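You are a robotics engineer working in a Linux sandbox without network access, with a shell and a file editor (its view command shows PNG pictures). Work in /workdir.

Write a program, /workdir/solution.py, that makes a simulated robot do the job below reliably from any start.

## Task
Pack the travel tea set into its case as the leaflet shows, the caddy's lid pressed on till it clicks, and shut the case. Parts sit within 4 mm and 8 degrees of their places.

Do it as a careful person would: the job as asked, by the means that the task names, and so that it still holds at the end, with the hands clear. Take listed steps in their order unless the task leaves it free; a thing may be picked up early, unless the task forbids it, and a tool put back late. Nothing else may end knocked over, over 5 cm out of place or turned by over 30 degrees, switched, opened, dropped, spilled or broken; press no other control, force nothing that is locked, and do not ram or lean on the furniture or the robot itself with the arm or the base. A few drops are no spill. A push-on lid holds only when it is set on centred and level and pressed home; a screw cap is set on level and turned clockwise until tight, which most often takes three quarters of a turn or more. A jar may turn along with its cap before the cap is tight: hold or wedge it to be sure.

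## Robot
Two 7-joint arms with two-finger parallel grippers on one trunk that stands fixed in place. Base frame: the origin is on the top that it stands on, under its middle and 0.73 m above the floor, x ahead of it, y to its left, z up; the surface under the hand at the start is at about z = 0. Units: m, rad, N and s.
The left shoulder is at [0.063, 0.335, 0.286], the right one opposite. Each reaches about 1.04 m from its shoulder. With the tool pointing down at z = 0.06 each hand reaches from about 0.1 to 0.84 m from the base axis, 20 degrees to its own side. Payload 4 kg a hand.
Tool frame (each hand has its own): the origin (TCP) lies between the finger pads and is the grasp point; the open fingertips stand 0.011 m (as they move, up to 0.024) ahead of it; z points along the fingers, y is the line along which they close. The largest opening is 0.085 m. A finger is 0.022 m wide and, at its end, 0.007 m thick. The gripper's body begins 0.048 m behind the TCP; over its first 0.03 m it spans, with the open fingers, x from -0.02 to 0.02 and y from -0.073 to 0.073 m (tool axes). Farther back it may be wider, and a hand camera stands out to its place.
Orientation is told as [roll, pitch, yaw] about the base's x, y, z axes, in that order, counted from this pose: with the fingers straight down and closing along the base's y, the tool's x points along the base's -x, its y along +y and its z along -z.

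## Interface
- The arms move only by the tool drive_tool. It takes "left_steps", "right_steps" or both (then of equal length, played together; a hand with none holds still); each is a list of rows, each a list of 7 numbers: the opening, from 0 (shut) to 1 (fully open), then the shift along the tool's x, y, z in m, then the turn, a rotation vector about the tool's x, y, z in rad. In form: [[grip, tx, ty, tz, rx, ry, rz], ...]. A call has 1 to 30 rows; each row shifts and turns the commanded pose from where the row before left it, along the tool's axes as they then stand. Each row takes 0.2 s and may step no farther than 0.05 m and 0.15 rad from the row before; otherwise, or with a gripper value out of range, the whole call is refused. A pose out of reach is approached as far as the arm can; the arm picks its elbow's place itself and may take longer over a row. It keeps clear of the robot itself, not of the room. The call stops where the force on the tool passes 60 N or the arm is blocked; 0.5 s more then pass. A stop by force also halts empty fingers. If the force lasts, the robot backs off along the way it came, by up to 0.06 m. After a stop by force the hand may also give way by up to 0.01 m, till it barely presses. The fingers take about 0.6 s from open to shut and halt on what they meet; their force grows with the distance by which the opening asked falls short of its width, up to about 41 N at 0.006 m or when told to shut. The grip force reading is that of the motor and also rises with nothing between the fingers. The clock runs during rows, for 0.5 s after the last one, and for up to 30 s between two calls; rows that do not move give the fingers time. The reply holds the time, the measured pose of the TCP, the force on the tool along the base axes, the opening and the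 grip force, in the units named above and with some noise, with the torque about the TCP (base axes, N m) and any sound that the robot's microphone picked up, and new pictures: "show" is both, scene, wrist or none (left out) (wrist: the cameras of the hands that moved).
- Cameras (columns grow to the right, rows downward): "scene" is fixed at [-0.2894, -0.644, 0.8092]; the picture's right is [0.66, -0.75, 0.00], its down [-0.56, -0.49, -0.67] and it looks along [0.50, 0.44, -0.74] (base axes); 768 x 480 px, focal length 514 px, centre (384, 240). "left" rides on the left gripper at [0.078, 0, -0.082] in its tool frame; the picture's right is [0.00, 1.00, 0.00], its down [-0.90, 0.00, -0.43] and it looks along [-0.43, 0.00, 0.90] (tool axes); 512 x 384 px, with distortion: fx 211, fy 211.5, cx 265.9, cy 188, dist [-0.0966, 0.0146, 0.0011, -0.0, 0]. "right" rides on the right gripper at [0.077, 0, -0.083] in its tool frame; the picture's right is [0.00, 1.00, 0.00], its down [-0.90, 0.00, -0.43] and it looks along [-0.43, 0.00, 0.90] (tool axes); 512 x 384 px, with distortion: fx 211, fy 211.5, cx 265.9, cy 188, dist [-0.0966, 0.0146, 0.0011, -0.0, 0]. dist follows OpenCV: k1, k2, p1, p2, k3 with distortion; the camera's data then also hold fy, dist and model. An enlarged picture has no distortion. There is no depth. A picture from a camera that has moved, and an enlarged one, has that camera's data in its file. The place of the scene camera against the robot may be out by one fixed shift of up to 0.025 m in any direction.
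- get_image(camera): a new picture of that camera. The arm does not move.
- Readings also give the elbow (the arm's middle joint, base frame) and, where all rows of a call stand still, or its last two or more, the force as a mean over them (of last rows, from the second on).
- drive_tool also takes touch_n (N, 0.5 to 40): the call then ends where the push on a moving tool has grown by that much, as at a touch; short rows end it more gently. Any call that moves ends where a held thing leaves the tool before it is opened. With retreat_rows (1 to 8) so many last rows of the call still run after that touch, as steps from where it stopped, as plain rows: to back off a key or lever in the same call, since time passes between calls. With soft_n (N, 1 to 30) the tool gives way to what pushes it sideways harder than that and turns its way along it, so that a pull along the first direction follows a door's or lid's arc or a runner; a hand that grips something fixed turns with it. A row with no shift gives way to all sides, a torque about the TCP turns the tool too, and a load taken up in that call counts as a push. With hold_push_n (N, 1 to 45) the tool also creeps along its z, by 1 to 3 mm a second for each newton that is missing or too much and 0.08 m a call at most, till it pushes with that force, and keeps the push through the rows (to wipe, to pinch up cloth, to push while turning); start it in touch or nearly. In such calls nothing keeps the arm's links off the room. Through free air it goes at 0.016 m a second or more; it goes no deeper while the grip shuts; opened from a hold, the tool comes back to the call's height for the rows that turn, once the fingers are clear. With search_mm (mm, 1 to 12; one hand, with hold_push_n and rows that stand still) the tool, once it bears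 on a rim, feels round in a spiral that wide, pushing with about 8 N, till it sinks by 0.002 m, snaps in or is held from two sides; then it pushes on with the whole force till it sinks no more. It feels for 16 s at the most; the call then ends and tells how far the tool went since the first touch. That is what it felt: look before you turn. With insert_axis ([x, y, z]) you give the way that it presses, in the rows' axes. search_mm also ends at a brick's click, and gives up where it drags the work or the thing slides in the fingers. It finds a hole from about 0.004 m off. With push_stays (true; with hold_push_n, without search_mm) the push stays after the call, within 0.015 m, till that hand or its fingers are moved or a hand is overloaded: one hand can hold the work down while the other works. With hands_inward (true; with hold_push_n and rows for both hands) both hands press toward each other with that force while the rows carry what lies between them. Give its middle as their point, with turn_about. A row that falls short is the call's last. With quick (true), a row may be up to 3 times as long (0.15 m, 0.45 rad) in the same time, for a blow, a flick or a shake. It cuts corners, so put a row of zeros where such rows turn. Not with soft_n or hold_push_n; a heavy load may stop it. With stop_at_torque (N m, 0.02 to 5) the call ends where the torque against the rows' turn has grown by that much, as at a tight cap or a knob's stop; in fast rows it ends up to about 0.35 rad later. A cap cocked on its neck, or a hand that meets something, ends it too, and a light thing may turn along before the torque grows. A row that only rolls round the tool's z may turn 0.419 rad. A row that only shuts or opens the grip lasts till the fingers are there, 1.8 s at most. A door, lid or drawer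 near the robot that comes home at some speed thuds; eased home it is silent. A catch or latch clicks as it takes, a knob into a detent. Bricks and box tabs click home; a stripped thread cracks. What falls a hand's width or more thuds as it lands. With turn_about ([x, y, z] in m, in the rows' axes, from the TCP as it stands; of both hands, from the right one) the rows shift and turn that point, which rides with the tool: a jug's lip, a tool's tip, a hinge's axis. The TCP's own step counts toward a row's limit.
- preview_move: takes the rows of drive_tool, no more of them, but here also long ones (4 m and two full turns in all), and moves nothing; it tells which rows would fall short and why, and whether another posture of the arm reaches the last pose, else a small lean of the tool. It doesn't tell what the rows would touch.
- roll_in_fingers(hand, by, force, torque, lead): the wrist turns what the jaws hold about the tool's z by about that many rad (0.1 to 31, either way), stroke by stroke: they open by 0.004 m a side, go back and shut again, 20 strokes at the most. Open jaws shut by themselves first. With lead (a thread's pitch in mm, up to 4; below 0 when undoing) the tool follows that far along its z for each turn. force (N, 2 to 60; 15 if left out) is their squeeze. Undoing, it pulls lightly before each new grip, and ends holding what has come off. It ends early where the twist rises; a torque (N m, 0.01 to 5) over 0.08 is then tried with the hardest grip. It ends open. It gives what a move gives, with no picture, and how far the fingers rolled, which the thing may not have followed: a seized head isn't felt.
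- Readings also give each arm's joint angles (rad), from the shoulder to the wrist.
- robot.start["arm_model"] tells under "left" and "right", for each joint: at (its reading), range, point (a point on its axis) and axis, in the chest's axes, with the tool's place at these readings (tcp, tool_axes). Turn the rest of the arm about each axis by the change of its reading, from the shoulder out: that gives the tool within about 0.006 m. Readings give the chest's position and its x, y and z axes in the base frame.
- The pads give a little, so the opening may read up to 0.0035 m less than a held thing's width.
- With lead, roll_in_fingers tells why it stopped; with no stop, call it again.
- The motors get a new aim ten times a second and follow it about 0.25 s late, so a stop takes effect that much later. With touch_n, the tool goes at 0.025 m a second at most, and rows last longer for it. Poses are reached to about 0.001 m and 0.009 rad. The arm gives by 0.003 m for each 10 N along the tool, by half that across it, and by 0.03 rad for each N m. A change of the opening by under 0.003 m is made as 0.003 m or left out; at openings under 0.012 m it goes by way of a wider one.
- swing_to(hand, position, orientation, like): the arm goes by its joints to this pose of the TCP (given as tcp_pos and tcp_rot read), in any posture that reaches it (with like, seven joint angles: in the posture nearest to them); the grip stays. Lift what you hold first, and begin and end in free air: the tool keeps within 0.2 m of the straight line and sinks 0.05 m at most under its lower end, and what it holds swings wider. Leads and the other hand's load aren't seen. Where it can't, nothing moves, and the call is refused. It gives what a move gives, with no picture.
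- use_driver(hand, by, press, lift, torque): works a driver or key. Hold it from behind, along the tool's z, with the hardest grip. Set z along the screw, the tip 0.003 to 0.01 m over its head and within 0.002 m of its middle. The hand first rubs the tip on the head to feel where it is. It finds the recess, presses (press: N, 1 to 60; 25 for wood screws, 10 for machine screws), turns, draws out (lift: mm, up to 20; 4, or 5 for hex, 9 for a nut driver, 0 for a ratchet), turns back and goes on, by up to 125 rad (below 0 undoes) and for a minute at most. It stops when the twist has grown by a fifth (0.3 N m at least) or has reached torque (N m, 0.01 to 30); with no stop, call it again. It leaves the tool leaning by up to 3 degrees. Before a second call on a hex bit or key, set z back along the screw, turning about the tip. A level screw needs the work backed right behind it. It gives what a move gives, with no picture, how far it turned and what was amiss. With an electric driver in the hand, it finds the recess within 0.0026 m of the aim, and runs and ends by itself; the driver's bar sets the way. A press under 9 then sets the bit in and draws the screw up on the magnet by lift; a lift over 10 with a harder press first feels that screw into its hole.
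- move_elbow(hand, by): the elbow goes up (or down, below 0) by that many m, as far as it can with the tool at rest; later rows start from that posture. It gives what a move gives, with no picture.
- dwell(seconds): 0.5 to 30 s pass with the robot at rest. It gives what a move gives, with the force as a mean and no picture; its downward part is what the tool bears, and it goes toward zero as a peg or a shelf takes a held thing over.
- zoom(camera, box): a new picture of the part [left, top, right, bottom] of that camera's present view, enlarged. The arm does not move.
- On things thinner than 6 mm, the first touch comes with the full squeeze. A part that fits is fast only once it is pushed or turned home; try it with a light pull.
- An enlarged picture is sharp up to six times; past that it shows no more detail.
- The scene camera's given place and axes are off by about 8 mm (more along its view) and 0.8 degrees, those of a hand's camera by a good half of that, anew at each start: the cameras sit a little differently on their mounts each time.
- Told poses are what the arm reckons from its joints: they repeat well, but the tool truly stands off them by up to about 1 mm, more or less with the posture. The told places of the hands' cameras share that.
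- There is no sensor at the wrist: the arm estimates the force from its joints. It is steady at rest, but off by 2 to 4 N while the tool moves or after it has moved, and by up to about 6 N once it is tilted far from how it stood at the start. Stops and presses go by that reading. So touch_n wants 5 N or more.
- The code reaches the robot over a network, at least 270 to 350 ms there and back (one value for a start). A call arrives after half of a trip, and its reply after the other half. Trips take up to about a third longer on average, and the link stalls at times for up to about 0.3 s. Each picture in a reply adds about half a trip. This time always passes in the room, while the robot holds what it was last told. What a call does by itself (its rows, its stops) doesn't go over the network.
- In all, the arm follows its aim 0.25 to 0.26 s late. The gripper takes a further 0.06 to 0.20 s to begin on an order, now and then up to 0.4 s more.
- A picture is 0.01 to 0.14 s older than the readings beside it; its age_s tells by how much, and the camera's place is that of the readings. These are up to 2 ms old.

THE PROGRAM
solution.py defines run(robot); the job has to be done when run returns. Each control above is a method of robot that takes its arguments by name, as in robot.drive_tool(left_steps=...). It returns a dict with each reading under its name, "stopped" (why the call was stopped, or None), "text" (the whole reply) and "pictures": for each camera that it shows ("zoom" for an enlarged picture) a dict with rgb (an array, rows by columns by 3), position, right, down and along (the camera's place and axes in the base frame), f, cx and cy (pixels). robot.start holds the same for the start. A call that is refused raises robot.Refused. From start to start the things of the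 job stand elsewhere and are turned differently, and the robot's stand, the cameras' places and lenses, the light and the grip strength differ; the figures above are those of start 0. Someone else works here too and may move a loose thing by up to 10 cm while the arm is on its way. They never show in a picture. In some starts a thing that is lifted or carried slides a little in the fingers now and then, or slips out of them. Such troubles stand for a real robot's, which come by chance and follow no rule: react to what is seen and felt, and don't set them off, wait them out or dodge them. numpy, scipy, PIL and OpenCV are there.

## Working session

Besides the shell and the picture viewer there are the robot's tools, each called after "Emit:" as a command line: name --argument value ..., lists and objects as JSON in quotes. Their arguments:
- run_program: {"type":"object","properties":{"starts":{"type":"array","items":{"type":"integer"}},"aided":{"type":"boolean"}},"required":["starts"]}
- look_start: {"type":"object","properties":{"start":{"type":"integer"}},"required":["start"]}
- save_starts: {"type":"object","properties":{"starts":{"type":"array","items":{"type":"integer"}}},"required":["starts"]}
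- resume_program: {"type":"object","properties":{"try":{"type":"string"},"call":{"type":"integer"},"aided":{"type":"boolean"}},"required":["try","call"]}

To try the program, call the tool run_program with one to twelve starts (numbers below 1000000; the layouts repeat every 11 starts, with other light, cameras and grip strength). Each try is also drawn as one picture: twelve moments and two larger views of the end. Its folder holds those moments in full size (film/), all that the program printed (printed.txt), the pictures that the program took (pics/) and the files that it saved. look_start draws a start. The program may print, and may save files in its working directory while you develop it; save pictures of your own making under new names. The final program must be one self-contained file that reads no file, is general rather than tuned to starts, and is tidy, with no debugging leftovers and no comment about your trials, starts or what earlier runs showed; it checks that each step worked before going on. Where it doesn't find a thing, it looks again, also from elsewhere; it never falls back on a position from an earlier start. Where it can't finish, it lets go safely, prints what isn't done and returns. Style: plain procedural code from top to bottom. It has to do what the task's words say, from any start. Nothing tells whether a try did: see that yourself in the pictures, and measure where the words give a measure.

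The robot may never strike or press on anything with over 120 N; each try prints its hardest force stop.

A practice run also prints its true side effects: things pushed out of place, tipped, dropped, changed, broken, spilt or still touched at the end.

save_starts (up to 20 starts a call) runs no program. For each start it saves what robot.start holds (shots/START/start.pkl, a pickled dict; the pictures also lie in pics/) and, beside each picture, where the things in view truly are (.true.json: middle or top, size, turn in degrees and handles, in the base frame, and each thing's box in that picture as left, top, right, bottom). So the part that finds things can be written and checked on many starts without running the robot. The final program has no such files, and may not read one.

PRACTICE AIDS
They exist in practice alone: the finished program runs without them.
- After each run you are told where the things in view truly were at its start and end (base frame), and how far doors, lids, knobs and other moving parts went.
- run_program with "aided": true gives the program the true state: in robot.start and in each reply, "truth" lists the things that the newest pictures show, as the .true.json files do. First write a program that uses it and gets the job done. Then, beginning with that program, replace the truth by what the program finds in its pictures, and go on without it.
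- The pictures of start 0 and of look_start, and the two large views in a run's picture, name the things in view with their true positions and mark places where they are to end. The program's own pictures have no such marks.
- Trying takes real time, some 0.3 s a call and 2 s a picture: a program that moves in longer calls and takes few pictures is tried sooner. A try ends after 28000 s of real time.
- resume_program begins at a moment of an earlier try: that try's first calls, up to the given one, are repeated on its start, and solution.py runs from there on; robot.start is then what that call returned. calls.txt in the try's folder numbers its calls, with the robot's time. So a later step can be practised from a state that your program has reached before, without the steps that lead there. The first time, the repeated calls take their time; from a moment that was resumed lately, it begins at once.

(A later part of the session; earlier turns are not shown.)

```bash
cd /workdir/dev; cat src/50_vision.py src/55_detect.py
```

```text
# ---------------------------------------------------------------- measuring in pictures

def camera(picture):
    """The camera's pose for this picture, with the measured error of its mount taken out."""
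    return picture['eye'] @ state['lens'][picture['hand']]


def pixels(picture, points):
    """Where points, given in the camera's frame, lie in the picture."""
    return points[..., :2] / np.maximum(points[..., 2:], 1) * picture['f'] + picture['centre']


def in_picture(picture, spots, margin=3):
    return ((spots > margin) & (spots < np.array(picture['rgb'].shape[1::-1]) - 1 - margin)).all(-1)


def finger_solids(T, opening):
    """The gripper as blocks that hide things from its own camera."""
    tip, half = fingertip(opening), opening / 2
    solids = [block(T, 20, 75, -110, -50)]
    for side in (1, -1):
        solids += [block(T @ shift(Y, side * (half + middle)), length, width, tip - back, tip - front)
                   for middle, length, width, back, front in
                   ((4, 11.5, 3.8, 40, -0.5), (11, 8, 5, 40, 5), (20, 14, 12, 45, 30), (20, 20, 22, 75, 40))]
    return solids


def in_sight(eye, points, solids):
    """Whether the straight ways from the points to the eye are free."""
    ways = eye - points
    steps = np.r_[2, np.arange(4, 60, 3), np.arange(60, norm(ways, axis=-1).max(initial=0) - 30, 7)]
    return clearance(points[:, None] + unit(ways)[:, None] * steps[:, None], 0., solids, 1.) > 0.2


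def facing(kind, T):
    """The numbers of the edge samples that a thing shows to a camera in whose frame it stands at T."""
    edges, _, discs = look_of(kind)
    sight, shows = origin(inv(T)) - edges[:, 0], edges[:, 6, 0]
    shown = (dot(edges[:, 3], sight) > 0) * 1 + (dot(edges[:, 4], sight) > 0) == shows
    for radius, height in discs[::-1]:
        share = (height - edges[:, 0, 2]) / sight[:, 2]
        under = (share > 0) & (norm((edges[:, 0] + share[:, None] * sight)[:, :2], axis=1) < radius)
        shown = np.where(shows == INSIDE, under, shown & ~under)
    for number in state['packed'] if kind == 'case' else ():
        shown &= gap(edges[:, 0], part_solids(STEPS[number][0], pose(STEPS[number][1]))[0]) > 2
    return np.flatnonzero(shown)


def edge_peaks(picture, edges, width):
    """The best places for each edge (camera frame) within width of it: offsets in mm, and strengths."""
    points = edges[:, 0]
    across = unit(np.cross(edges[:, 1], points))
    across *= np.where(dot(across, edges[:, 2]) < 0, -1, 1)[:, None]
    scale = picture['f'] / points[:, 2] / norm(across[:, :2], axis=1)
    half = int(np.clip(2 * width * np.median(scale), 5, 70)) + 5
    steps = np.arange(-half, half + 1) * 0.5
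    spots = pixels(picture, points)[:, None] + unit(across[:, :2])[:, None] * steps[:, None]
    aside = unit(across[:, 1::-1] * [1, -1])[:, None] * np.clip(0.6 * np.median(scale), 0.6, 2)
    colours = sum(cv2.remap(picture['rgb'], (spots + k * aside).astype(np.float32), None, cv2.INTER_LINEAR,
                            borderMode=cv2.BORDER_REPLICATE) for k in (-1, 0, 1)) / 3
    level = gaussian_filter1d(colours, 8, axis=1) + 12
    change = 5 * gaussian_filter1d(colours, 1.6, axis=1, order=1) / level
    cues = edges[:, 5, None]
    rise = np.where(cues.any(-1), dot(change, cues), norm(change, axis=-1) * 0.58)
    before, here, after = rise[:, 3:-5], rise[:, 4:-4], rise[:, 5:-3]
    height = np.where((here > before) & (here >= after), here, 0).clip(0)
    fine = 0.25 * (before - after) / np.minimum(before - 2 * here + after, -1e-9)
    best = np.argsort(-height, axis=1)[:, :4]
    height, offset = (np.take_along_axis(a, best, 1) for a in (height, steps[4:-4] + fine.clip(-0.5, 0.5)))
    return across, offset / scale[:, None], height ** 2 / (height ** 2 + 0.05 ** 2), 1 / scale


def agreement(offsets, strengths, tolerance):
    """For each edge sample, how well its best peak agrees, and that peak's offset."""
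    weights = strengths * np.exp(-0.5 * (offsets / tolerance[:, None]) ** 2)
    best = weights.argmax(-1)[..., None]
    return np.take_along_axis(weights, best, -1)[..., 0], np.take_along_axis(offsets, best, -1)[..., 0]


def shown_edges(kind, picture, T, solids):
    """The edges, in their own frame, that this picture shows of a thing at T in the camera's frame."""
    edges = look_of(kind)[0][facing(kind, T)]
    total = len(edges)
    edges = edges[in_picture(picture, pixels(picture, placed(T, edges[:, 0])))]
    points = placed(camera(picture) @ T, edges[:, 0])
    edges = edges[in_sight(origin(camera(picture)), points, solids + picture['fingers'])]
    return edges, len(edges) / max(total, 1)


def adjust(kind, pictures, place, spreads, solids, widths):
    """Finds the numbers, expected to be 0 give or take their spreads, at which place(numbers, picture)
    puts a thing's edges on those in the pictures. Also returns the share of its edges that agree and
    the share that is in view, both in the last picture."""
    spreads, guess, dice = np.array(spreads, float), np.zeros(len(spreads)), np.random.default_rng(0)
    for width in widths:
        rows = []
        for picture in pictures:
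            T = place(guess * spreads, picture)
            edges, shown = shown_edges(kind, picture, T, solids)
            if len(edges) >= 8:
                across, offsets, strengths, pixel = edge_peaks(picture, moved(T, edges), width)
                nudged = np.array([place((guess + 0.01 * e) * spreads, picture) for e in np.eye(len(guess))])
                slopes = 100 * dot(placed(nudged - T, edges[:, 0]), across).T
                rows.append((slopes, offsets, strengths, 0.2 + 0.4 * pixel))
        if len(edges) < 8:
            return guess * spreads, 0., shown
        slopes, offsets, strengths, tolerance = (np.concatenate(column) for column in zip(*rows))
        tries = 48 if width > 1.5 else 1
        chosen = (strengths * dice.random((tries, *strengths.shape))).argmax(-1)
        weights = np.take_along_axis(strengths, chosen.T, 1).T * (dice.random(chosen.shape) < 12 / len(slopes))
        weights[0], misses = 0, np.take_along_axis(offsets, chosen.T, 1).T
        steps, blur = np.zeros((tries, len(guess))), 0
        for blur in (width / 3, width / 5, width / 8, width / 12, 0, 0):
            weighted = slopes.T * (weights / tolerance ** 2 / 2)[:, None]
            pull = dot(weighted, misses[:, None]) - (guess + steps) * (weights.any(1)[:, None])
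            steps = steps + np.linalg.solve(weighted @ slopes + np.eye(len(guess)), pull[..., None])[..., 0]
            weights, misses = agreement(offsets - (steps @ slopes.T)[..., None], strengths, tolerance + blur)
        best = np.argmax(weights.mean(1) - 0.003 * dot(guess + steps, guess + steps))
        guess = guess + steps[best]
    return guess * spreads, weights[best, -len(edges):].mean(), shown


def fit(kind, pictures, T, spreads, solids, widths=(7, 3, 1), pivot=None):
    """Refines a thing's pose; the spreads are for shifts and turns in the pivot's frame."""
    pivot = T if pivot is None else pivot
    rest = inv(pivot) @ T
    numbers, score, shown = adjust(kind, pictures, lambda n, p: inv(camera(p)) @ pivot @ pose(n[:3], n[3:]) @ rest,
                                   spreads, solids, widths)
    return pivot @ pose(numbers[:3], numbers[3:]) @ rest, score, shown


# ---------------------------------------------------------------- finding things in pictures

def tints(rgb):
    return -np.diff(np.log(cv2.GaussianBlur(rgb, (0, 0), 1.5) + 8), axis=-1)


def colour_maps(picture):
    """For each colour, how well each pixel has it."""
    tint = tints(picture['rgb']) - state['white'][picture['hand']]
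    ranges = np.array(list(COLOURS.values()), np.float32)[:, None, None]
    excess = np.maximum(np.maximum(ranges[..., 0] - tint, tint - ranges[..., 1]), 0)
    return np.exp(-dot(excess, excess) / 0.05 ** 2)


def edge_maps(picture):
    """For eight directions, how clearly a sharp edge runs across that direction at or next to each pixel."""
    logs = np.log(cv2.GaussianBlur(picture['rgb'], (0, 0), 0.7) + 12)
    down, right = np.gradient(logs, axis=(0, 1))
    change = np.array([0.58 * norm(right * np.cos(a) + down * np.sin(a), axis=-1) for a in np.arange(8) * np.pi / 8])
    maps = []
    for ridge in np.maximum(change - np.roll(change, 4, 0), 0).astype(np.float32):
        sharp = np.maximum(ridge - cv2.GaussianBlur(ridge, (0, 0), 4), 0) ** 2
        maps.append(cv2.GaussianBlur(cv2.dilate(sharp / (sharp + 0.018 ** 2), np.ones((3, 3))), (0, 0), 0.7))
    return np.array(maps) - 0.8 * np.roll(maps, 4, 0)


def spot_under(picture, spots, height):
    """Where the rays through these pixels meet a level plane."""
    flat = (spots - picture['centre']) / picture['f']
    eye = camera(picture)
    rays = turned(eye, np.concatenate([flat, np.ones(flat.shape[:-1] + (1,))], -1))
    return origin(eye) + rays * (height - eye[2, 3]) / np.minimum(rays[..., 2:], -0.1)


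def coarsened(picture, grain):
    """The picture shrunk so that a pixel covers about that many mm of the table."""
    size = np.array(picture['rgb'].shape[1::-1])
    depth = placed(inv(camera(picture)), spot_under(picture, size[None] / 2, 30))[0, 2]
    factor = np.clip(np.round(128 * depth / picture['f'] / grain), 16, 128) / 128
    rgb = cv2.resize(picture['rgb'], None, fx=factor, fy=factor, interpolation=cv2.INTER_AREA)
    return dict(picture, rgb=rgb, f=picture['f'] * factor, centre=(picture['centre'] + 0.5) * factor - 0.5)


def middle_of(kind):
    return shift(Z, max(sizes[3] for sizes in KINDS[kind]['blocks']) / 2 if kind in KINDS else 0)


def ground(spots):
    """About how high the surface is that things stand on at these spots."""
    if state['case'] is None:
        return np.full(len(spots), BOARD_TOP / 2)
    return np.where(gap(spots * [1, 1, 0], case_solids()[0]) <= 0, FOAM_TOP - 6, BOARD_TOP / 2)


@lru_cache
def stances(kind, fallen):
    """The ways in which a thing may stand, as poses of its middle above the ground."""
    if kind not in KINDS:
        return pose(-BOARD_TOP / 2 * Z, np.outer(np.radians(np.arange(0, 360, 3)), Z))
    if kind == 'scoop':
        roll, yaw = np.radians(every([0, 15, -15] + [55, -55, 90, -90, 180] * fallen, np.arange(0, 180, 6)))
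        return middle_of(kind) @ about(Z, yaw) @ about(X, roll)
    tilts = [(0, 1), (14, 8), (27, 12)] + [(45, 16), (68, 20), (90, 24), (107, 24), (135, 16), (180, 1)] * fallen
    return middle_of(kind) @ pose(turn=np.vstack([np.radians(tilt) * circle(count) for tilt, count in tilts]))


def template(kind, picture, T):
    """Map numbers and pixels of a thing's edges and colour marks, for T in the camera's frame."""
    edges, marks, _ = look_of(kind)
    edges = edges[facing(kind, T)]
    if kind == 'pot':
        edges = edges[norm(edges[:, 0, :2], axis=1) < 29.2]
    edges = edges[np.linspace(0, len(edges) - 1, 72 if kind in KINDS else 150).astype(int)]
    points = placed(T, edges[:, 0])
    across = np.cross(turned(T, edges[:, 1]), points)
    ways = np.round(np.arctan2(across[:, 1], across[:, 0]) * 8 / np.pi).astype(int) % 8
    colours = np.array([8 + list(COLOURS).index(colour) for colour, _ in marks])
    spots = [np.round(pixels(picture, p)).astype(int) for p in (points, placed(T, np.array([p for _, p in marks])))]
    return (ways, spots[0]), (colours, spots[1])


def sweep(picture, kinds, spots, grain, fallen=False):
    """(score, kind, pose) for the good matches in the picture near the spots, best first."""
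    picture, patch, pad = coarsened(picture, grain), 32, 160
    maps = np.pad(np.concatenate([edge_maps(picture), colour_maps(picture)]), ((0, 0), (pad, pad), (pad, pad)))
    windows = sliding_window_view(maps, (patch, patch), axis=(1, 2))
    to_camera, found = inv(camera(picture)), []

    def matches(channels, places):
        columns, rows = np.clip(places + pad - patch // 2, 0, np.array(windows.shape[2:0:-1]) - 1).T
        return windows[channels, rows, columns].mean(0)

    centres = np.transpose(every(*[np.arange(patch // 2, n, patch) for n in picture['rgb'].shape[1::-1]]))
    under = spot_under(picture, centres, 30)
    near = norm((under[:, None] - spots)[..., :2], axis=-1).min(1) < 25 + 20 * grain
    for (centre, height), kind in product(zip(centres[near], ground(under[near])), kinds):
        for stance in stances(kind, fallen):
            T, level = stance.copy(), stance[2, 3] + height
            T[:3, 3] = spot_under(picture, centre, level)
            seen = to_camera @ T @ inv(middle_of(kind))
            if not len(facing(kind, seen)):
                continue
            edges, marks = template(kind, picture, seen)
            colour = matches(*marks)
            scores = matches(*edges) * (0.3 + 0.7 * colour) - 0.1 * tilt_of(T)
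            if scores.max() > 0.25:
                row, column = np.unravel_index(scores.argmax(), scores.shape)
                T[:3, 3] = spot_under(picture, centre + [column, row] - patch // 2, level)
                found.append((scores.max(), kind, T @ inv(middle_of(kind))))
            if kind in KINDS and tilt_of(T) < 0.1 and (colour.max() < 0.25 or scores.max() < 0.15 and kind != 'scoop'):
                break
    return sorted(found, key=lambda match: -match[0])


def colour_at(picture, maps, colour, points):
    """How well the picture has that colour at these points; 0 outside it."""
    spots = pixels(picture, placed(inv(camera(picture)), points))
    inside = in_picture(picture, spots)
    columns, rows = np.moveaxis(np.where(inside[..., None], spots, 0).astype(int), -1, 0)
    return maps[list(COLOURS).index(colour), rows, columns] * inside


def colour_score(kind, picture, T):
    maps = colour_maps(picture)
    return np.mean([colour_at(picture, maps, colour, placed(T, np.array([point]))) for colour, point in look_of(kind)[1]])


def centre_of(kind, T):
    return origin(T @ middle_of(kind))


def likelihood(kind, T, score, fallen):
    """A fit's score, lowered for a part that leans or that would float above the ground or sink into it."""
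    height = part_balls(kind, T)[:, 2].min() - ground(origin(T)[None])[0]
    return score - 0.1 * tilt_of(T) - 0.02 * abs(height - np.clip(height, *((-14, 40) if fallen else (-7, 7))))


def turn_spout(kind, pictures, T, solids):
    """The part at T, turned about its axis to where its spout fits best."""
    tries = [fit(kind, pictures, T @ about(Z, yaw), (0.5, 0.5, 0.5, 0.01, 0.01, 0.08), solids, (3, 1))
             for yaw in np.radians(np.arange(0, 360, 10))]
    return max(tries, key=lambda result: result[1])[0]


def recognise(picture, kinds, spot, fallen, known=None):
    """(rating, kind, pose) for each of the kinds that may stand at the spot of a close picture, best first.
    The part that is known to be there, if any, gives one more pose to begin from."""
    solids, found = scenery(known), []
    matches = [match for match in sweep(picture, kinds, spot[None], 0.7, fallen)
               if norm((centre_of(*match[1:]) - spot)[:2]) < 32]
    spreads = (5, 5, 10 if fallen else 4, 0.12, 0.12, 0.1)

    def rated(kind, T, widths):
        T, score, shown = fit(kind, [picture], T, spreads, solids, widths, pose(centre_of(kind, T)))
        return likelihood(kind, T, score * min(shown / 0.75, 1), fallen), T

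    for kind in kinds:
        starts = [T for score, its_kind, T in matches if its_kind == kind and score > 0.6 * matches[0][0]]
        starts = starts[:10] + [T for T in starts[10:] if tilt_of(T) < 0.1][:2] + ([known['pose']] if known else [])
        if starts:
            rating, T = max((rated(kind, T, (5, 2, 1)) for T in starts), key=lambda result: result[0])
            if KINDS[kind]['same'] == 1 and rating > 0.2:
                T = turn_spout(kind, [picture], T, solids)
            rating, T = rated(kind, T, (3, 1, 1))
            found.append((rating * min(0.3 + 1.4 * colour_score(kind, picture, T), 1), kind, T))
    return sorted(found, key=lambda result: -result[0])
```

```bash
cd /workdir/dev; cat src/60_robot.py src/70_survey.py
```

```text
# ---------------------------------------------------------------- working the robot

def call(control, **arguments):
    reply = getattr(state['robot'], control)(**arguments)
    state['now'] = {**state['now'], **reply}
    state['sounds'] += str(reply.get('heard') or '') + ' '
    return reply


def reading(name):
    return np.array(state['now'][state['hand'] + '_' + name])


def tool_pose():
    return pose(1000 * reading('tcp_pos'), Rotation.from_euler('xyz', reading('tcp_rot')).as_rotvec()) @ FINGERS_DOWN


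def aim():
    """The pose that the working hand was last told."""
    return state['aim'][state['hand']]


def drive(poses, **options):
    """Leads the working hand through the poses, a row for each. Returns why it stopped early, or None."""
    hand = state['hand']
    for chunk in np.split(poses, range(30, len(poses), 30)):
        steps = inv(np.concatenate([[aim()], chunk[:-1]])) @ chunk
        rows = np.c_[np.full(len(chunk), state['grip'][hand] / FULL_OPENING), origin(steps) / 1000, turn_of(steps)]
        stopped = call('drive_tool', **{hand + '_steps': rows.tolist()}, **options)['stopped']
        path = between([aim(), *chunk], 0.2, 0.002) if stopped else chunk[-1:]
        state['aim'][hand] = path[np.argmin(np.dot([1, 100], apart(path, tool_pose())))]
        if state['load'] and 1000 * reading('opening') < KINDS[state['load']['kind']]['width'] / 3:
            state['load'], state['missed'] = None, (origin(tool_pose()), True)
            raise RuntimeError('a part slipped out of the fingers')
        if stopped:
            return stopped
    return None


def set_grip(opening):
    """Opens or shuts the fingers and returns the opening at which they halt."""
    if opening != state['grip'][state['hand']]:
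        state['grip'][state['hand']] = opening
        drive(aim()[None])
    return 1000 * reading('opening')


def glide(T, step=10., **options):
    """Moves the tool straight to T. Returns why it stopped early, or None."""
    return drive(between([aim(), T], step, step / 200)[1:], **options)


def tool_balls():
    balls, load = gripper_balls(1000 * reading('opening')), state['load']
    return np.vstack([balls, part_balls(load['kind'], load['pose'])]) if load else balls


def held_solids():
    return part_solids(state['load']['kind'], tool_pose() @ state['load']['pose']) if state['load'] else []


def follow(path, gaps):
    """Drives along a close path, slowly where the gaps to things are small."""
    distances, angles = apart(path[:-1], path[1:])
    near = minimum_filter1d(gaps, 11)[1:]
    time = np.cumsum(np.maximum(distances / np.clip(1.2 * near, 9, 36), angles / np.clip(near / 250, 0.05, 0.11)))
    if drive(path[1:][np.r_[np.diff(time.astype(int)) > 0, True]]):
        state['astray'] = True
        raise RuntimeError('the arm met something on its way')
    if np.dot(apart(tool_pose(), aim()), (1 / 2.5, 1 / 0.04)) > 1.3:
        drive(aim()[None])
        distance, angle = apart(tool_pose(), aim())
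        print('OFF', distance, angle, reading('joint angles'))
        state['aim'][state['hand']] = tool_pose() if distance > 2 or angle > 0.025 else aim()
        if distance > 8 or angle > 0.06:
            state['cramped'] = True
            raise RuntimeError('the arm fell short of its aim')


def swing(T):
    """Takes the arm by its joints to T, into the posture that the planning takes for granted. Returns whether it could."""
    hand = state['hand']
    try:
        call('swing_to', hand=hand, position=(origin(T) / 1000).tolist(), like=posture(hand, T)[0].tolist(),
             orientation=Rotation.from_matrix((T @ FINGERS_DOWN)[:3, :3]).as_euler('xyz').tolist())
    except state['robot'].Refused as e:
        print('REFUSED', e)
        return False
    arrived = np.dot(apart(tool_pose(), T), (1 / 2, 1 / 0.025)) < 1
    print('SWUNG TO', apart(tool_pose(), T), reading('joint angles'), posture(hand, T)[0])
    state['aim'][hand] = T if arrived else tool_pose()
    return True


def straighten_arm():
    """Brings the elbow up again where it has sagged, and unwinds the shoulder where there is room for that."""
    hand = state['hand']
    joints, elbow = posture(hand, aim())[:2]
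    wound = abs(reading('joint angles')[0] - joints[0])
    if norm(1000 * reading('elbow') - elbow) > (140 if wound < 0.55 else 40):
        call('move_elbow', hand=hand, by=0.3)
        wound = abs(reading('joint angles')[0] - joints[0])
    sway = 700 * max(abs(joints[1]), abs(reading('joint angles')[1])) * (1 - np.cos(min(wound, np.pi) / 2))
    if wound > 0.8 and clearance(*arm_balls(hand, aim(), tool_balls()), solids_for(hand), 250.) > min(sway, 150) + 35:
        print('UNWIND #%d' % _calls[0], round(wound, 2), round(sway), reading('joint angles'), joints)
        swing(aim())


def travel(T):
    """Takes the working hand, with what it holds, to T. Returns False if there is no free way."""
    hand, balls = state['hand'], tool_balls()
    solids = solids_for(hand)
    path = route(hand, aim(), T, balls, solids)
    if path is None:
        return False
    effort = np.cumsum(np.r_[0, np.maximum(np.abs(np.diff(posture(hand, path)[0][:, 0])) / 0.8, 1 / 90)])
    straighten_arm()
    for leg in np.split(path, np.searchsorted(effort, np.arange(1, effort[-1] - 0.2))):
        leg = between([aim(), *leg])
        follow(leg, room(hand, leg, balls, solids)[0])
        straighten_arm()
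    return True


def park():
    if not travel(rest_pose(state['hand'])):
        raise RuntimeError('there is no free way to the rest pose')


def rise_to_rest():
    """Takes the next arm from the posture that it started in up, in toward its shoulder and round to its rest pose."""
    hand = state['hand'] = state['unrested'][0]
    glide(shift(Z, max(380 - aim()[2, 3], 0)) @ aim(), 30.)
    out = (origin(aim()) - shoulder(hand)) * [1, 1, 0]
    glide(pose(380 * unit(out) - out) @ aim(), 30.)
    if not swing(rest_pose(hand)):
        park()
    state['unrested'].remove(hand)


def unwind():
    """Takes an arm that has run into a joint's limit up into free air and into its usual posture."""
    state['cramped'] = False
    if travel(shift(Z, max(330 - aim()[2, 3], 0)) @ aim()):
        swing(aim())


def take_hand(hand):
    """Makes this the working hand; the other one rests meanwhile."""
    if hand != state['hand']:
        park()
        state['hand'] = hand


def frame_of(picture):
    axes = Rotation.from_matrix(np.c_[picture['right'], picture['down'], picture['along']])
    return pose(1000 * np.array(picture['position']), axes.as_rotvec())


def eye_at(hand, T):
    """Where the hand's camera is with the tool at T."""
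    return T @ state['mount'][hand] @ state['lens'][hand]


def look(points):
    """An enlarged picture of the points from the working hand's camera."""
    hand, size = state['hand'], np.array([512., 384.])
    wide = state['wide'][hand]
    rays = placed(inv(eye_at(hand, tool_pose())), points)
    flat = rays[:, :2] / np.maximum(rays[:, 2], 0.5 * norm(rays, axis=1))[:, None]
    flat *= np.polyval([wide['dist'][1], wide['dist'][0], 1], dot(flat, flat))[:, None]
    spots = np.clip(flat * wide['f'] + [wide['cx'], wide['cy']], 0, size)
    half = size / 2 * np.clip(max(np.ptp(spots, axis=0) / size), 1 / 6, 0.99)
    middle = np.clip((spots.min(0) + spots.max(0)) / 2, half + 1, size - half - 1)
    picture = call('zoom', camera=hand, box=[*(middle - half).tolist(), *(middle + half).tolist()])['pictures']['zoom']
    return dict(eye=frame_of(picture), hand=hand, f=picture['f'], centre=np.array([picture['cx'], picture['cy']]),
                rgb=np.asarray(picture['rgb'], np.float32), fingers=finger_solids(tool_pose(), 1000 * reading('opening')))


def around(kind, T, margin):
    """Points that enclose a thing with that margin."""
    points = placed(T, look_of(kind)[0][::5, 0])
    return np.vstack([points + margin * way for way in (X, Y, -X, -Y)])


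def begin(robot):
    """Takes the start's readings."""
    state.update(robot=robot, now=robot.start, wide=robot.start['pictures'], sounds='', aim={}, mount={},
                 grip=dict.fromkeys(SIDE, FULL_OPENING), lens={hand: pose() for hand in SIDE}, white={},
                 calibrated=set(), case=None, lid=LID_OPEN, leaflet=None, sighting={}, astray=True, cramped=False,
                 parts=[], missed=(None, False), plain={}, stood=[], load=None, packed={}, shut=False)
    for hand in SIDE:
        state['hand'] = hand
        state['aim'][hand], state['mount'][hand] = tool_pose(), inv(tool_pose()) @ frame_of(robot.start['pictures'][hand])
    state['unrested'] = sorted(SIDE, key=lambda h: -SIDE[h] * state['aim'][h][1, 3])


# ---------------------------------------------------------------- looking about

CELLS = np.transpose(every(np.arange(40., 720, 40), np.arange(-880., 900, 40), [30.]))


def viewpoints(hand, target, nearest, farthest, count=1500):
    """Tool poses, well clear of everything, from which the hand's camera has the target before it."""
    dice = np.random.default_rng(0)
    turns = (about(Z, dice.uniform(-np.pi, np.pi, count)) @ about(X, dice.uniform(-0.4, 0.4, count))
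             @ about(Y, dice.uniform(-0.6, 0.6, count)) @ FINGERS_DOWN)
    rays = unit(np.c_[dice.uniform(-0.4, 0.4, count), dice.uniform(-0.5, -0.1, count), np.ones(count)])
    spots = eye_at(hand, turns) @ pose(rays * dice.uniform(nearest, farthest, (count, 1)))
    tools = pose(target - origin(spots)) @ turns
    gaps, slack = room(hand, tools, tool_balls(), solids_for(hand) + [block(pose(), 2000, 2000, 0, 70)])
    return tools[(gaps > 28) & (slack > 0.25)]


def in_view(hand, tools, points, solids):
    """For each tool pose, which of the points the camera sees well, clear of the fingers."""
    eyes = eye_at(hand, tools)
    x, y, z = np.moveaxis(placed(inv(eyes), points), -1, 0)
    seen = (np.abs(x) < 0.85 * z) & (y > -0.8 * z) & (y < 0.08 * z)
    for k, eye in enumerate(eyes):
        seen[k, seen[k]] = in_sight(origin(eye), points[seen[k]], solids)
    return seen


def detour(hand, tools):
    """How far the arm's joints have to turn to reach each tool pose."""
    return np.abs(posture(hand, tools)[0] - posture(hand, state['aim'][hand])[0]).max(-1) + 3 * (hand != state['hand'])


def calibrate(hand):
    """Measures how the hand's camera sits on its mount, from views of the case from several sides."""
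    take_hand(hand)
    case, solids, pictures = state['case'], scenery('case'), []
    spreads = np.array([10, 10, 0.05, 3, 3, 3, 0.006, 0.006, 0.006])

    def case_at(numbers):
        return case @ pose((*numbers[:2], 0), numbers[2] * Z)

    def place(numbers, picture):
        return inv(picture['eye'] @ pose(numbers[3:6], numbers[6:])) @ case_at(numbers)

    points = look_of('case')[0][::20, 0]
    tools = np.vstack([viewpoints(hand, origin(case), *span)[:100] for span in ((210, 330), (330, 620))])
    seen = in_view(hand, tools, placed(case, points), solids)
    tools, seen = tools[seen.mean(1) > 0.7], seen[seen.mean(1) > 0.7]
    rays = np.array([unit(placed(place(numbers, dict(eye=tools @ state['mount'][hand])), points))
                     for numbers in np.vstack([np.diag(spreads), np.zeros(9)])])
    slopes = (rays[:9] - rays[9]) * seen[..., None] / 0.003
    gains, known = np.einsum('itpc,jtpc->tij', slopes, slopes), np.eye(9)
    untried = np.ones(len(tools), bool)
    while untried.any() and len(pictures) < 5:
        best = np.argmax(np.where(untried, np.linalg.slogdet(known + gains)[1] - 0.1 * detour(hand, tools), -np.inf))
        untried[best] = False
        if travel(tools[best]):
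            pictures.append(look(around('case', case, 15)))
            known = known + gains[best]
    numbers, score, _ = adjust('case', pictures, place, spreads, solids, (14, 7, 3, 1, 1)) if pictures else (0, 0, 0)
    print('CAL', hand, len(pictures), np.round(numbers * np.array([1,1,1e3,1,1,1,1e3,1e3,1e3]), 1), round(score, 2))
    if score < 0.55:
        state['astray'] = True
        raise RuntimeError('the case is not where it was')
    state['lens'][hand], state['case'] = pose(numbers[3:6], numbers[6:]), case_at(numbers)
    state['calibrated'].add(hand)
    if state['leaflet'] is not None:
        state['leaflet'] = levelled(fit_landmark('leaflet', state['sighting']['leaflet'], state['leaflet'])[0])


def case_views(*spans):
    """Tool poses of the working hand with a view into the case from these spans of distance, best first."""
    hand, case = state['hand'], state['case']
    tools = np.vstack([viewpoints(hand, origin(case), *span)[:40] for span in spans])
    seen = in_view(hand, tools, placed(case, look_of('case')[0][::20, 0]), scenery('case'))
    return tools[np.argsort(0.05 * detour(hand, tools) + apart(tools, case)[0] / 1000 - seen.mean(1))]


def overviews():
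    """Hands and tool poses for wide pictures of the table, first of where the case was."""
    hands = [state['hand']] + ([] if state['load'] else [other_hand(state['hand'])])
    views = [] if state['case'] is None else [(hands[0], T) for T in case_views((420, 620))[:12:4]]
    for places, hand in product(([(-0.3, 310)], [(-0.8, 330), (-0.3, 450), (0.4, 330), (-0.3, 220), (-0.8, 200)]), hands):
        views += [(hand, high_pose(hand, SIDE[hand] * heading, radius) @ about(Y, 0.3)) for heading, radius in places]
    return views


def wide_look():
    """A picture of all that the working hand's camera sees; the first one tells how it shows grey."""
    picture = look(placed(eye_at(state['hand'], aim()), np.array([(-400., -340, 400), (400, 100, 400)])))
    tint = tints(picture['rgb'])[picture['rgb'][..., 1] > 40]
    state['white'].setdefault(state['hand'], np.median(tint[norm(tint, axis=1) < 0.3], axis=0))
    return picture


def fit_landmark(kind, picture, T):
    solids = held_solids() + (lid_solids(T) if kind == 'case' else [])
    return fit(kind, [picture], T, (8, 8, 3, 0.01, 0.01, 0.04), solids, (14, 7, 3, 2))


def locate(kind, picture):
    """The pose of the case or of the leaflet, if the picture and a closer one show it."""
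    for _, _, T in [match for match in sweep(picture, [kind], CELLS, 2.4) if match[0] > 0.38][:2]:
        close = look(around(kind, T, 25))
        T, score, shown = fit_landmark(kind, close, T)
        note('locate', kind, [close], T, pose(), score, shown)
        if score > 0.6 and shown > 0.6 and colour_score(kind, close, T) > (0.55 if kind == 'case' else 0.7):
            state['sighting'][kind] = close
            return levelled(T)
    return None


def find_landmarks():
    """Finds the case and the leaflet from above."""
    shell = 'case' if state['lid'] > 0.2 else 'lid'
    found = {shell: None, 'leaflet': state['leaflet']}
    travel(shift(Z, max(250 - aim()[2, 3], 0)) @ aim())
    for hand, T in overviews():
        wanted = [kind for kind in found if found[kind] is None]
        if wanted or hand not in state['white']:
            take_hand(hand)
            if travel(T):
                picture = wide_look()
                found.update({kind: locate(kind, picture) for kind in wanted})
    if found[shell] is None:
        raise RuntimeError('the case is not to be seen')
    reversed_ = shell == 'lid' and apart(found[shell], state['case'])[1] > np.pi / 2
    shift_case(found[shell] @ about(Z, np.pi * reversed_))
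    state.update(leaflet=found['leaflet'], astray=False)


def shift_case(case):
    """Takes a new pose for the case; what is packed moves along."""
    for part in state['packed'].values():
        part['pose'] = case @ inv(state['case']) @ part['pose']
    state['case'] = case


def missing():
    """The kinds of which a part has yet to be found."""
    known = [part['kind'] for part in state['parts'] + [state['load']] if part]
    return [kind for kind in KINDS if known.count(kind) < [step[0] for step in STEPS].count(kind)]


def best_view(worth):
    """Takes a hand to where it sees the most of the cells' worth; returns which cells it sees there."""
    cells = np.flatnonzero(worth > 0.03 * worth.max())
    nearby = np.exp(-(norm(CELLS[cells, None] - CELLS[cells], axis=-1) / 120) ** 2)
    peak = np.argmax(nearby @ worth[cells] * worth[cells] ** 0.5)
    solids, views = scenery(), []
    for hand in SIDE:
        tools = viewpoints(hand, CELLS[cells[peak]], 330, 500)[:50]
        seen = in_view(hand, tools, CELLS[cells] - 15 * Z, solids)
        steep = unit(origin(eye_at(hand, tools))[:, None] - CELLS[cells])[..., 2]
        seen &= steep > 0.7
        gains = (seen * steep ** 2) @ worth[cells] / (1 + 0.15 * detour(hand, tools))
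        views += [(gain, hand, tool, cells[its]) for gain, tool, its in zip(gains, tools, seen) if its[peak]]
    for _, hand, tool, seen in sorted(views, key=lambda view: -view[0])[:5]:
        take_hand(hand)
        if travel(tool):
            return seen, cells[peak]
    return cells[:0], cells[peak]


def note_plain(picture, cells):
    """Keeps the cells round which the picture shows nothing but table, or nothing but board."""
    maps = colour_maps(picture)
    for colour, height in (('grey', 0), ('wood', BOARD_TOP)):
        spots = CELLS[cells] * [1, 1, 0] + height * Z
        plain = colour_at(picture, maps, colour, spots[:, None] + np.vstack([18 * circle(8), 36 * circle(24)])).min(1) > 0.4
        state['plain'].update(zip(cells[plain], spots[plain]))


def is_new(kind, T):
    """Whether a part at T would be neither a known part nor an empty pocket that looks like it."""
    centre, spot = centre_of(kind, T), origin(inv(state['case']) @ T)
    solids = [solid for part in state['parts'] for solid in part_solids(part['kind'], part['pose'])
              if not (part['packed'] and centre[2] > centre_of(part['kind'], part['pose'])[2] + 6)]
    return (clearance(centre[None], 0., solids + lid_solids(state['case']) + stand_solids()) > 6
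            and not any(kind == like and norm(spot - rim) < 6 for like, rim in LOOKALIKES))


def inspect(picture, cells, fallen):
    """Takes a close look at each spot of the picture where a missing part seems to stand, and keeps what it finds."""
    tried = []
    for score, kind, T in sweep(picture, missing(), CELLS[cells], 1., fallen):
        spot = centre_of(kind, T)
        if score < 0.36 or len(tried) == 8:
            break
        if (kind not in missing() or any(norm((spot - other)[:2]) < 28 for other in tried) or not is_new(kind, T)
                or not fallen and clearance(spot[None], 0., case_solids()) < 14
                or not in_sight(origin(camera(picture)), spot[None], lid_solids(state['case']))[0]):
            continue
        tried.append(spot)
        close = look(spot + 62 * circle(8))
        for rating, kind, T in recognise(close, list(KINDS), spot, fallen)[:1]:
            note('found?', kind, [close], T, pose(), rating, score)
            if rating > 0.55 and kind in missing() and is_new(kind, T):
                state['parts'].append(dict(kind=kind, pose=T, packed=False, fallen=fallen))


def search():
    """Looks for the missing parts from place after place, first where one was last, else near the known things."""
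    (last, fallen), unseen = state['missed'], np.ones(len(CELLS))
    for _ in range(16):
        if not missing():
            state['stood'] += [origin(part['pose']) for part in state['parts']]
            return
        known = np.array([origin(T) for T in [state['case']] + [part['pose'] for part in state['parts']]])
        hope = np.exp(-norm(CELLS[:, None] - known, axis=-1).min(1) / 170)
        if last is not None:
            hope = 0.02 * hope + np.exp(-(norm((CELLS - last)[:, :2], axis=1) / 110) ** 2)
        hope *= clearance(CELLS[:, None] + (50 if fallen else -15) * Z, 0., scenery()) > 10
        seen, peak = best_view(hope * unseen)
        print('VIEW', state['hand'], origin(aim()).round(), CELLS[peak], len(seen), missing())
        rays = placed(inv(eye_at(state['hand'], aim())), CELLS[seen])
        flat = rays[:, :2] / rays[:, 2:]
        tiles = (np.abs(flat[:, None] - flat) * rays[:, None, 2:] < [150, 105]).all(-1)
        least = 0.25 * (tiles @ (hope * unseen)[seen]).max(initial=0)
        while missing() and len(seen) and (tiles @ (hope * unseen)[seen]).max() > least:
            cells = seen[tiles[np.argmax(tiles @ (hope * unseen)[seen])]]
            picture = look(np.vstack(CELLS[cells, None] + 55 * circle(4)))
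            note_plain(picture, cells)
            inspect(picture, cells, fallen)
            unseen[cells] *= 0.04
        unseen[norm(CELLS - CELLS[peak], axis=1) < 60] *= 1 if len(seen) else 0.04
    state['missed'] = (last, True)
    raise RuntimeError('not found: ' + ', '.join(missing()))
```

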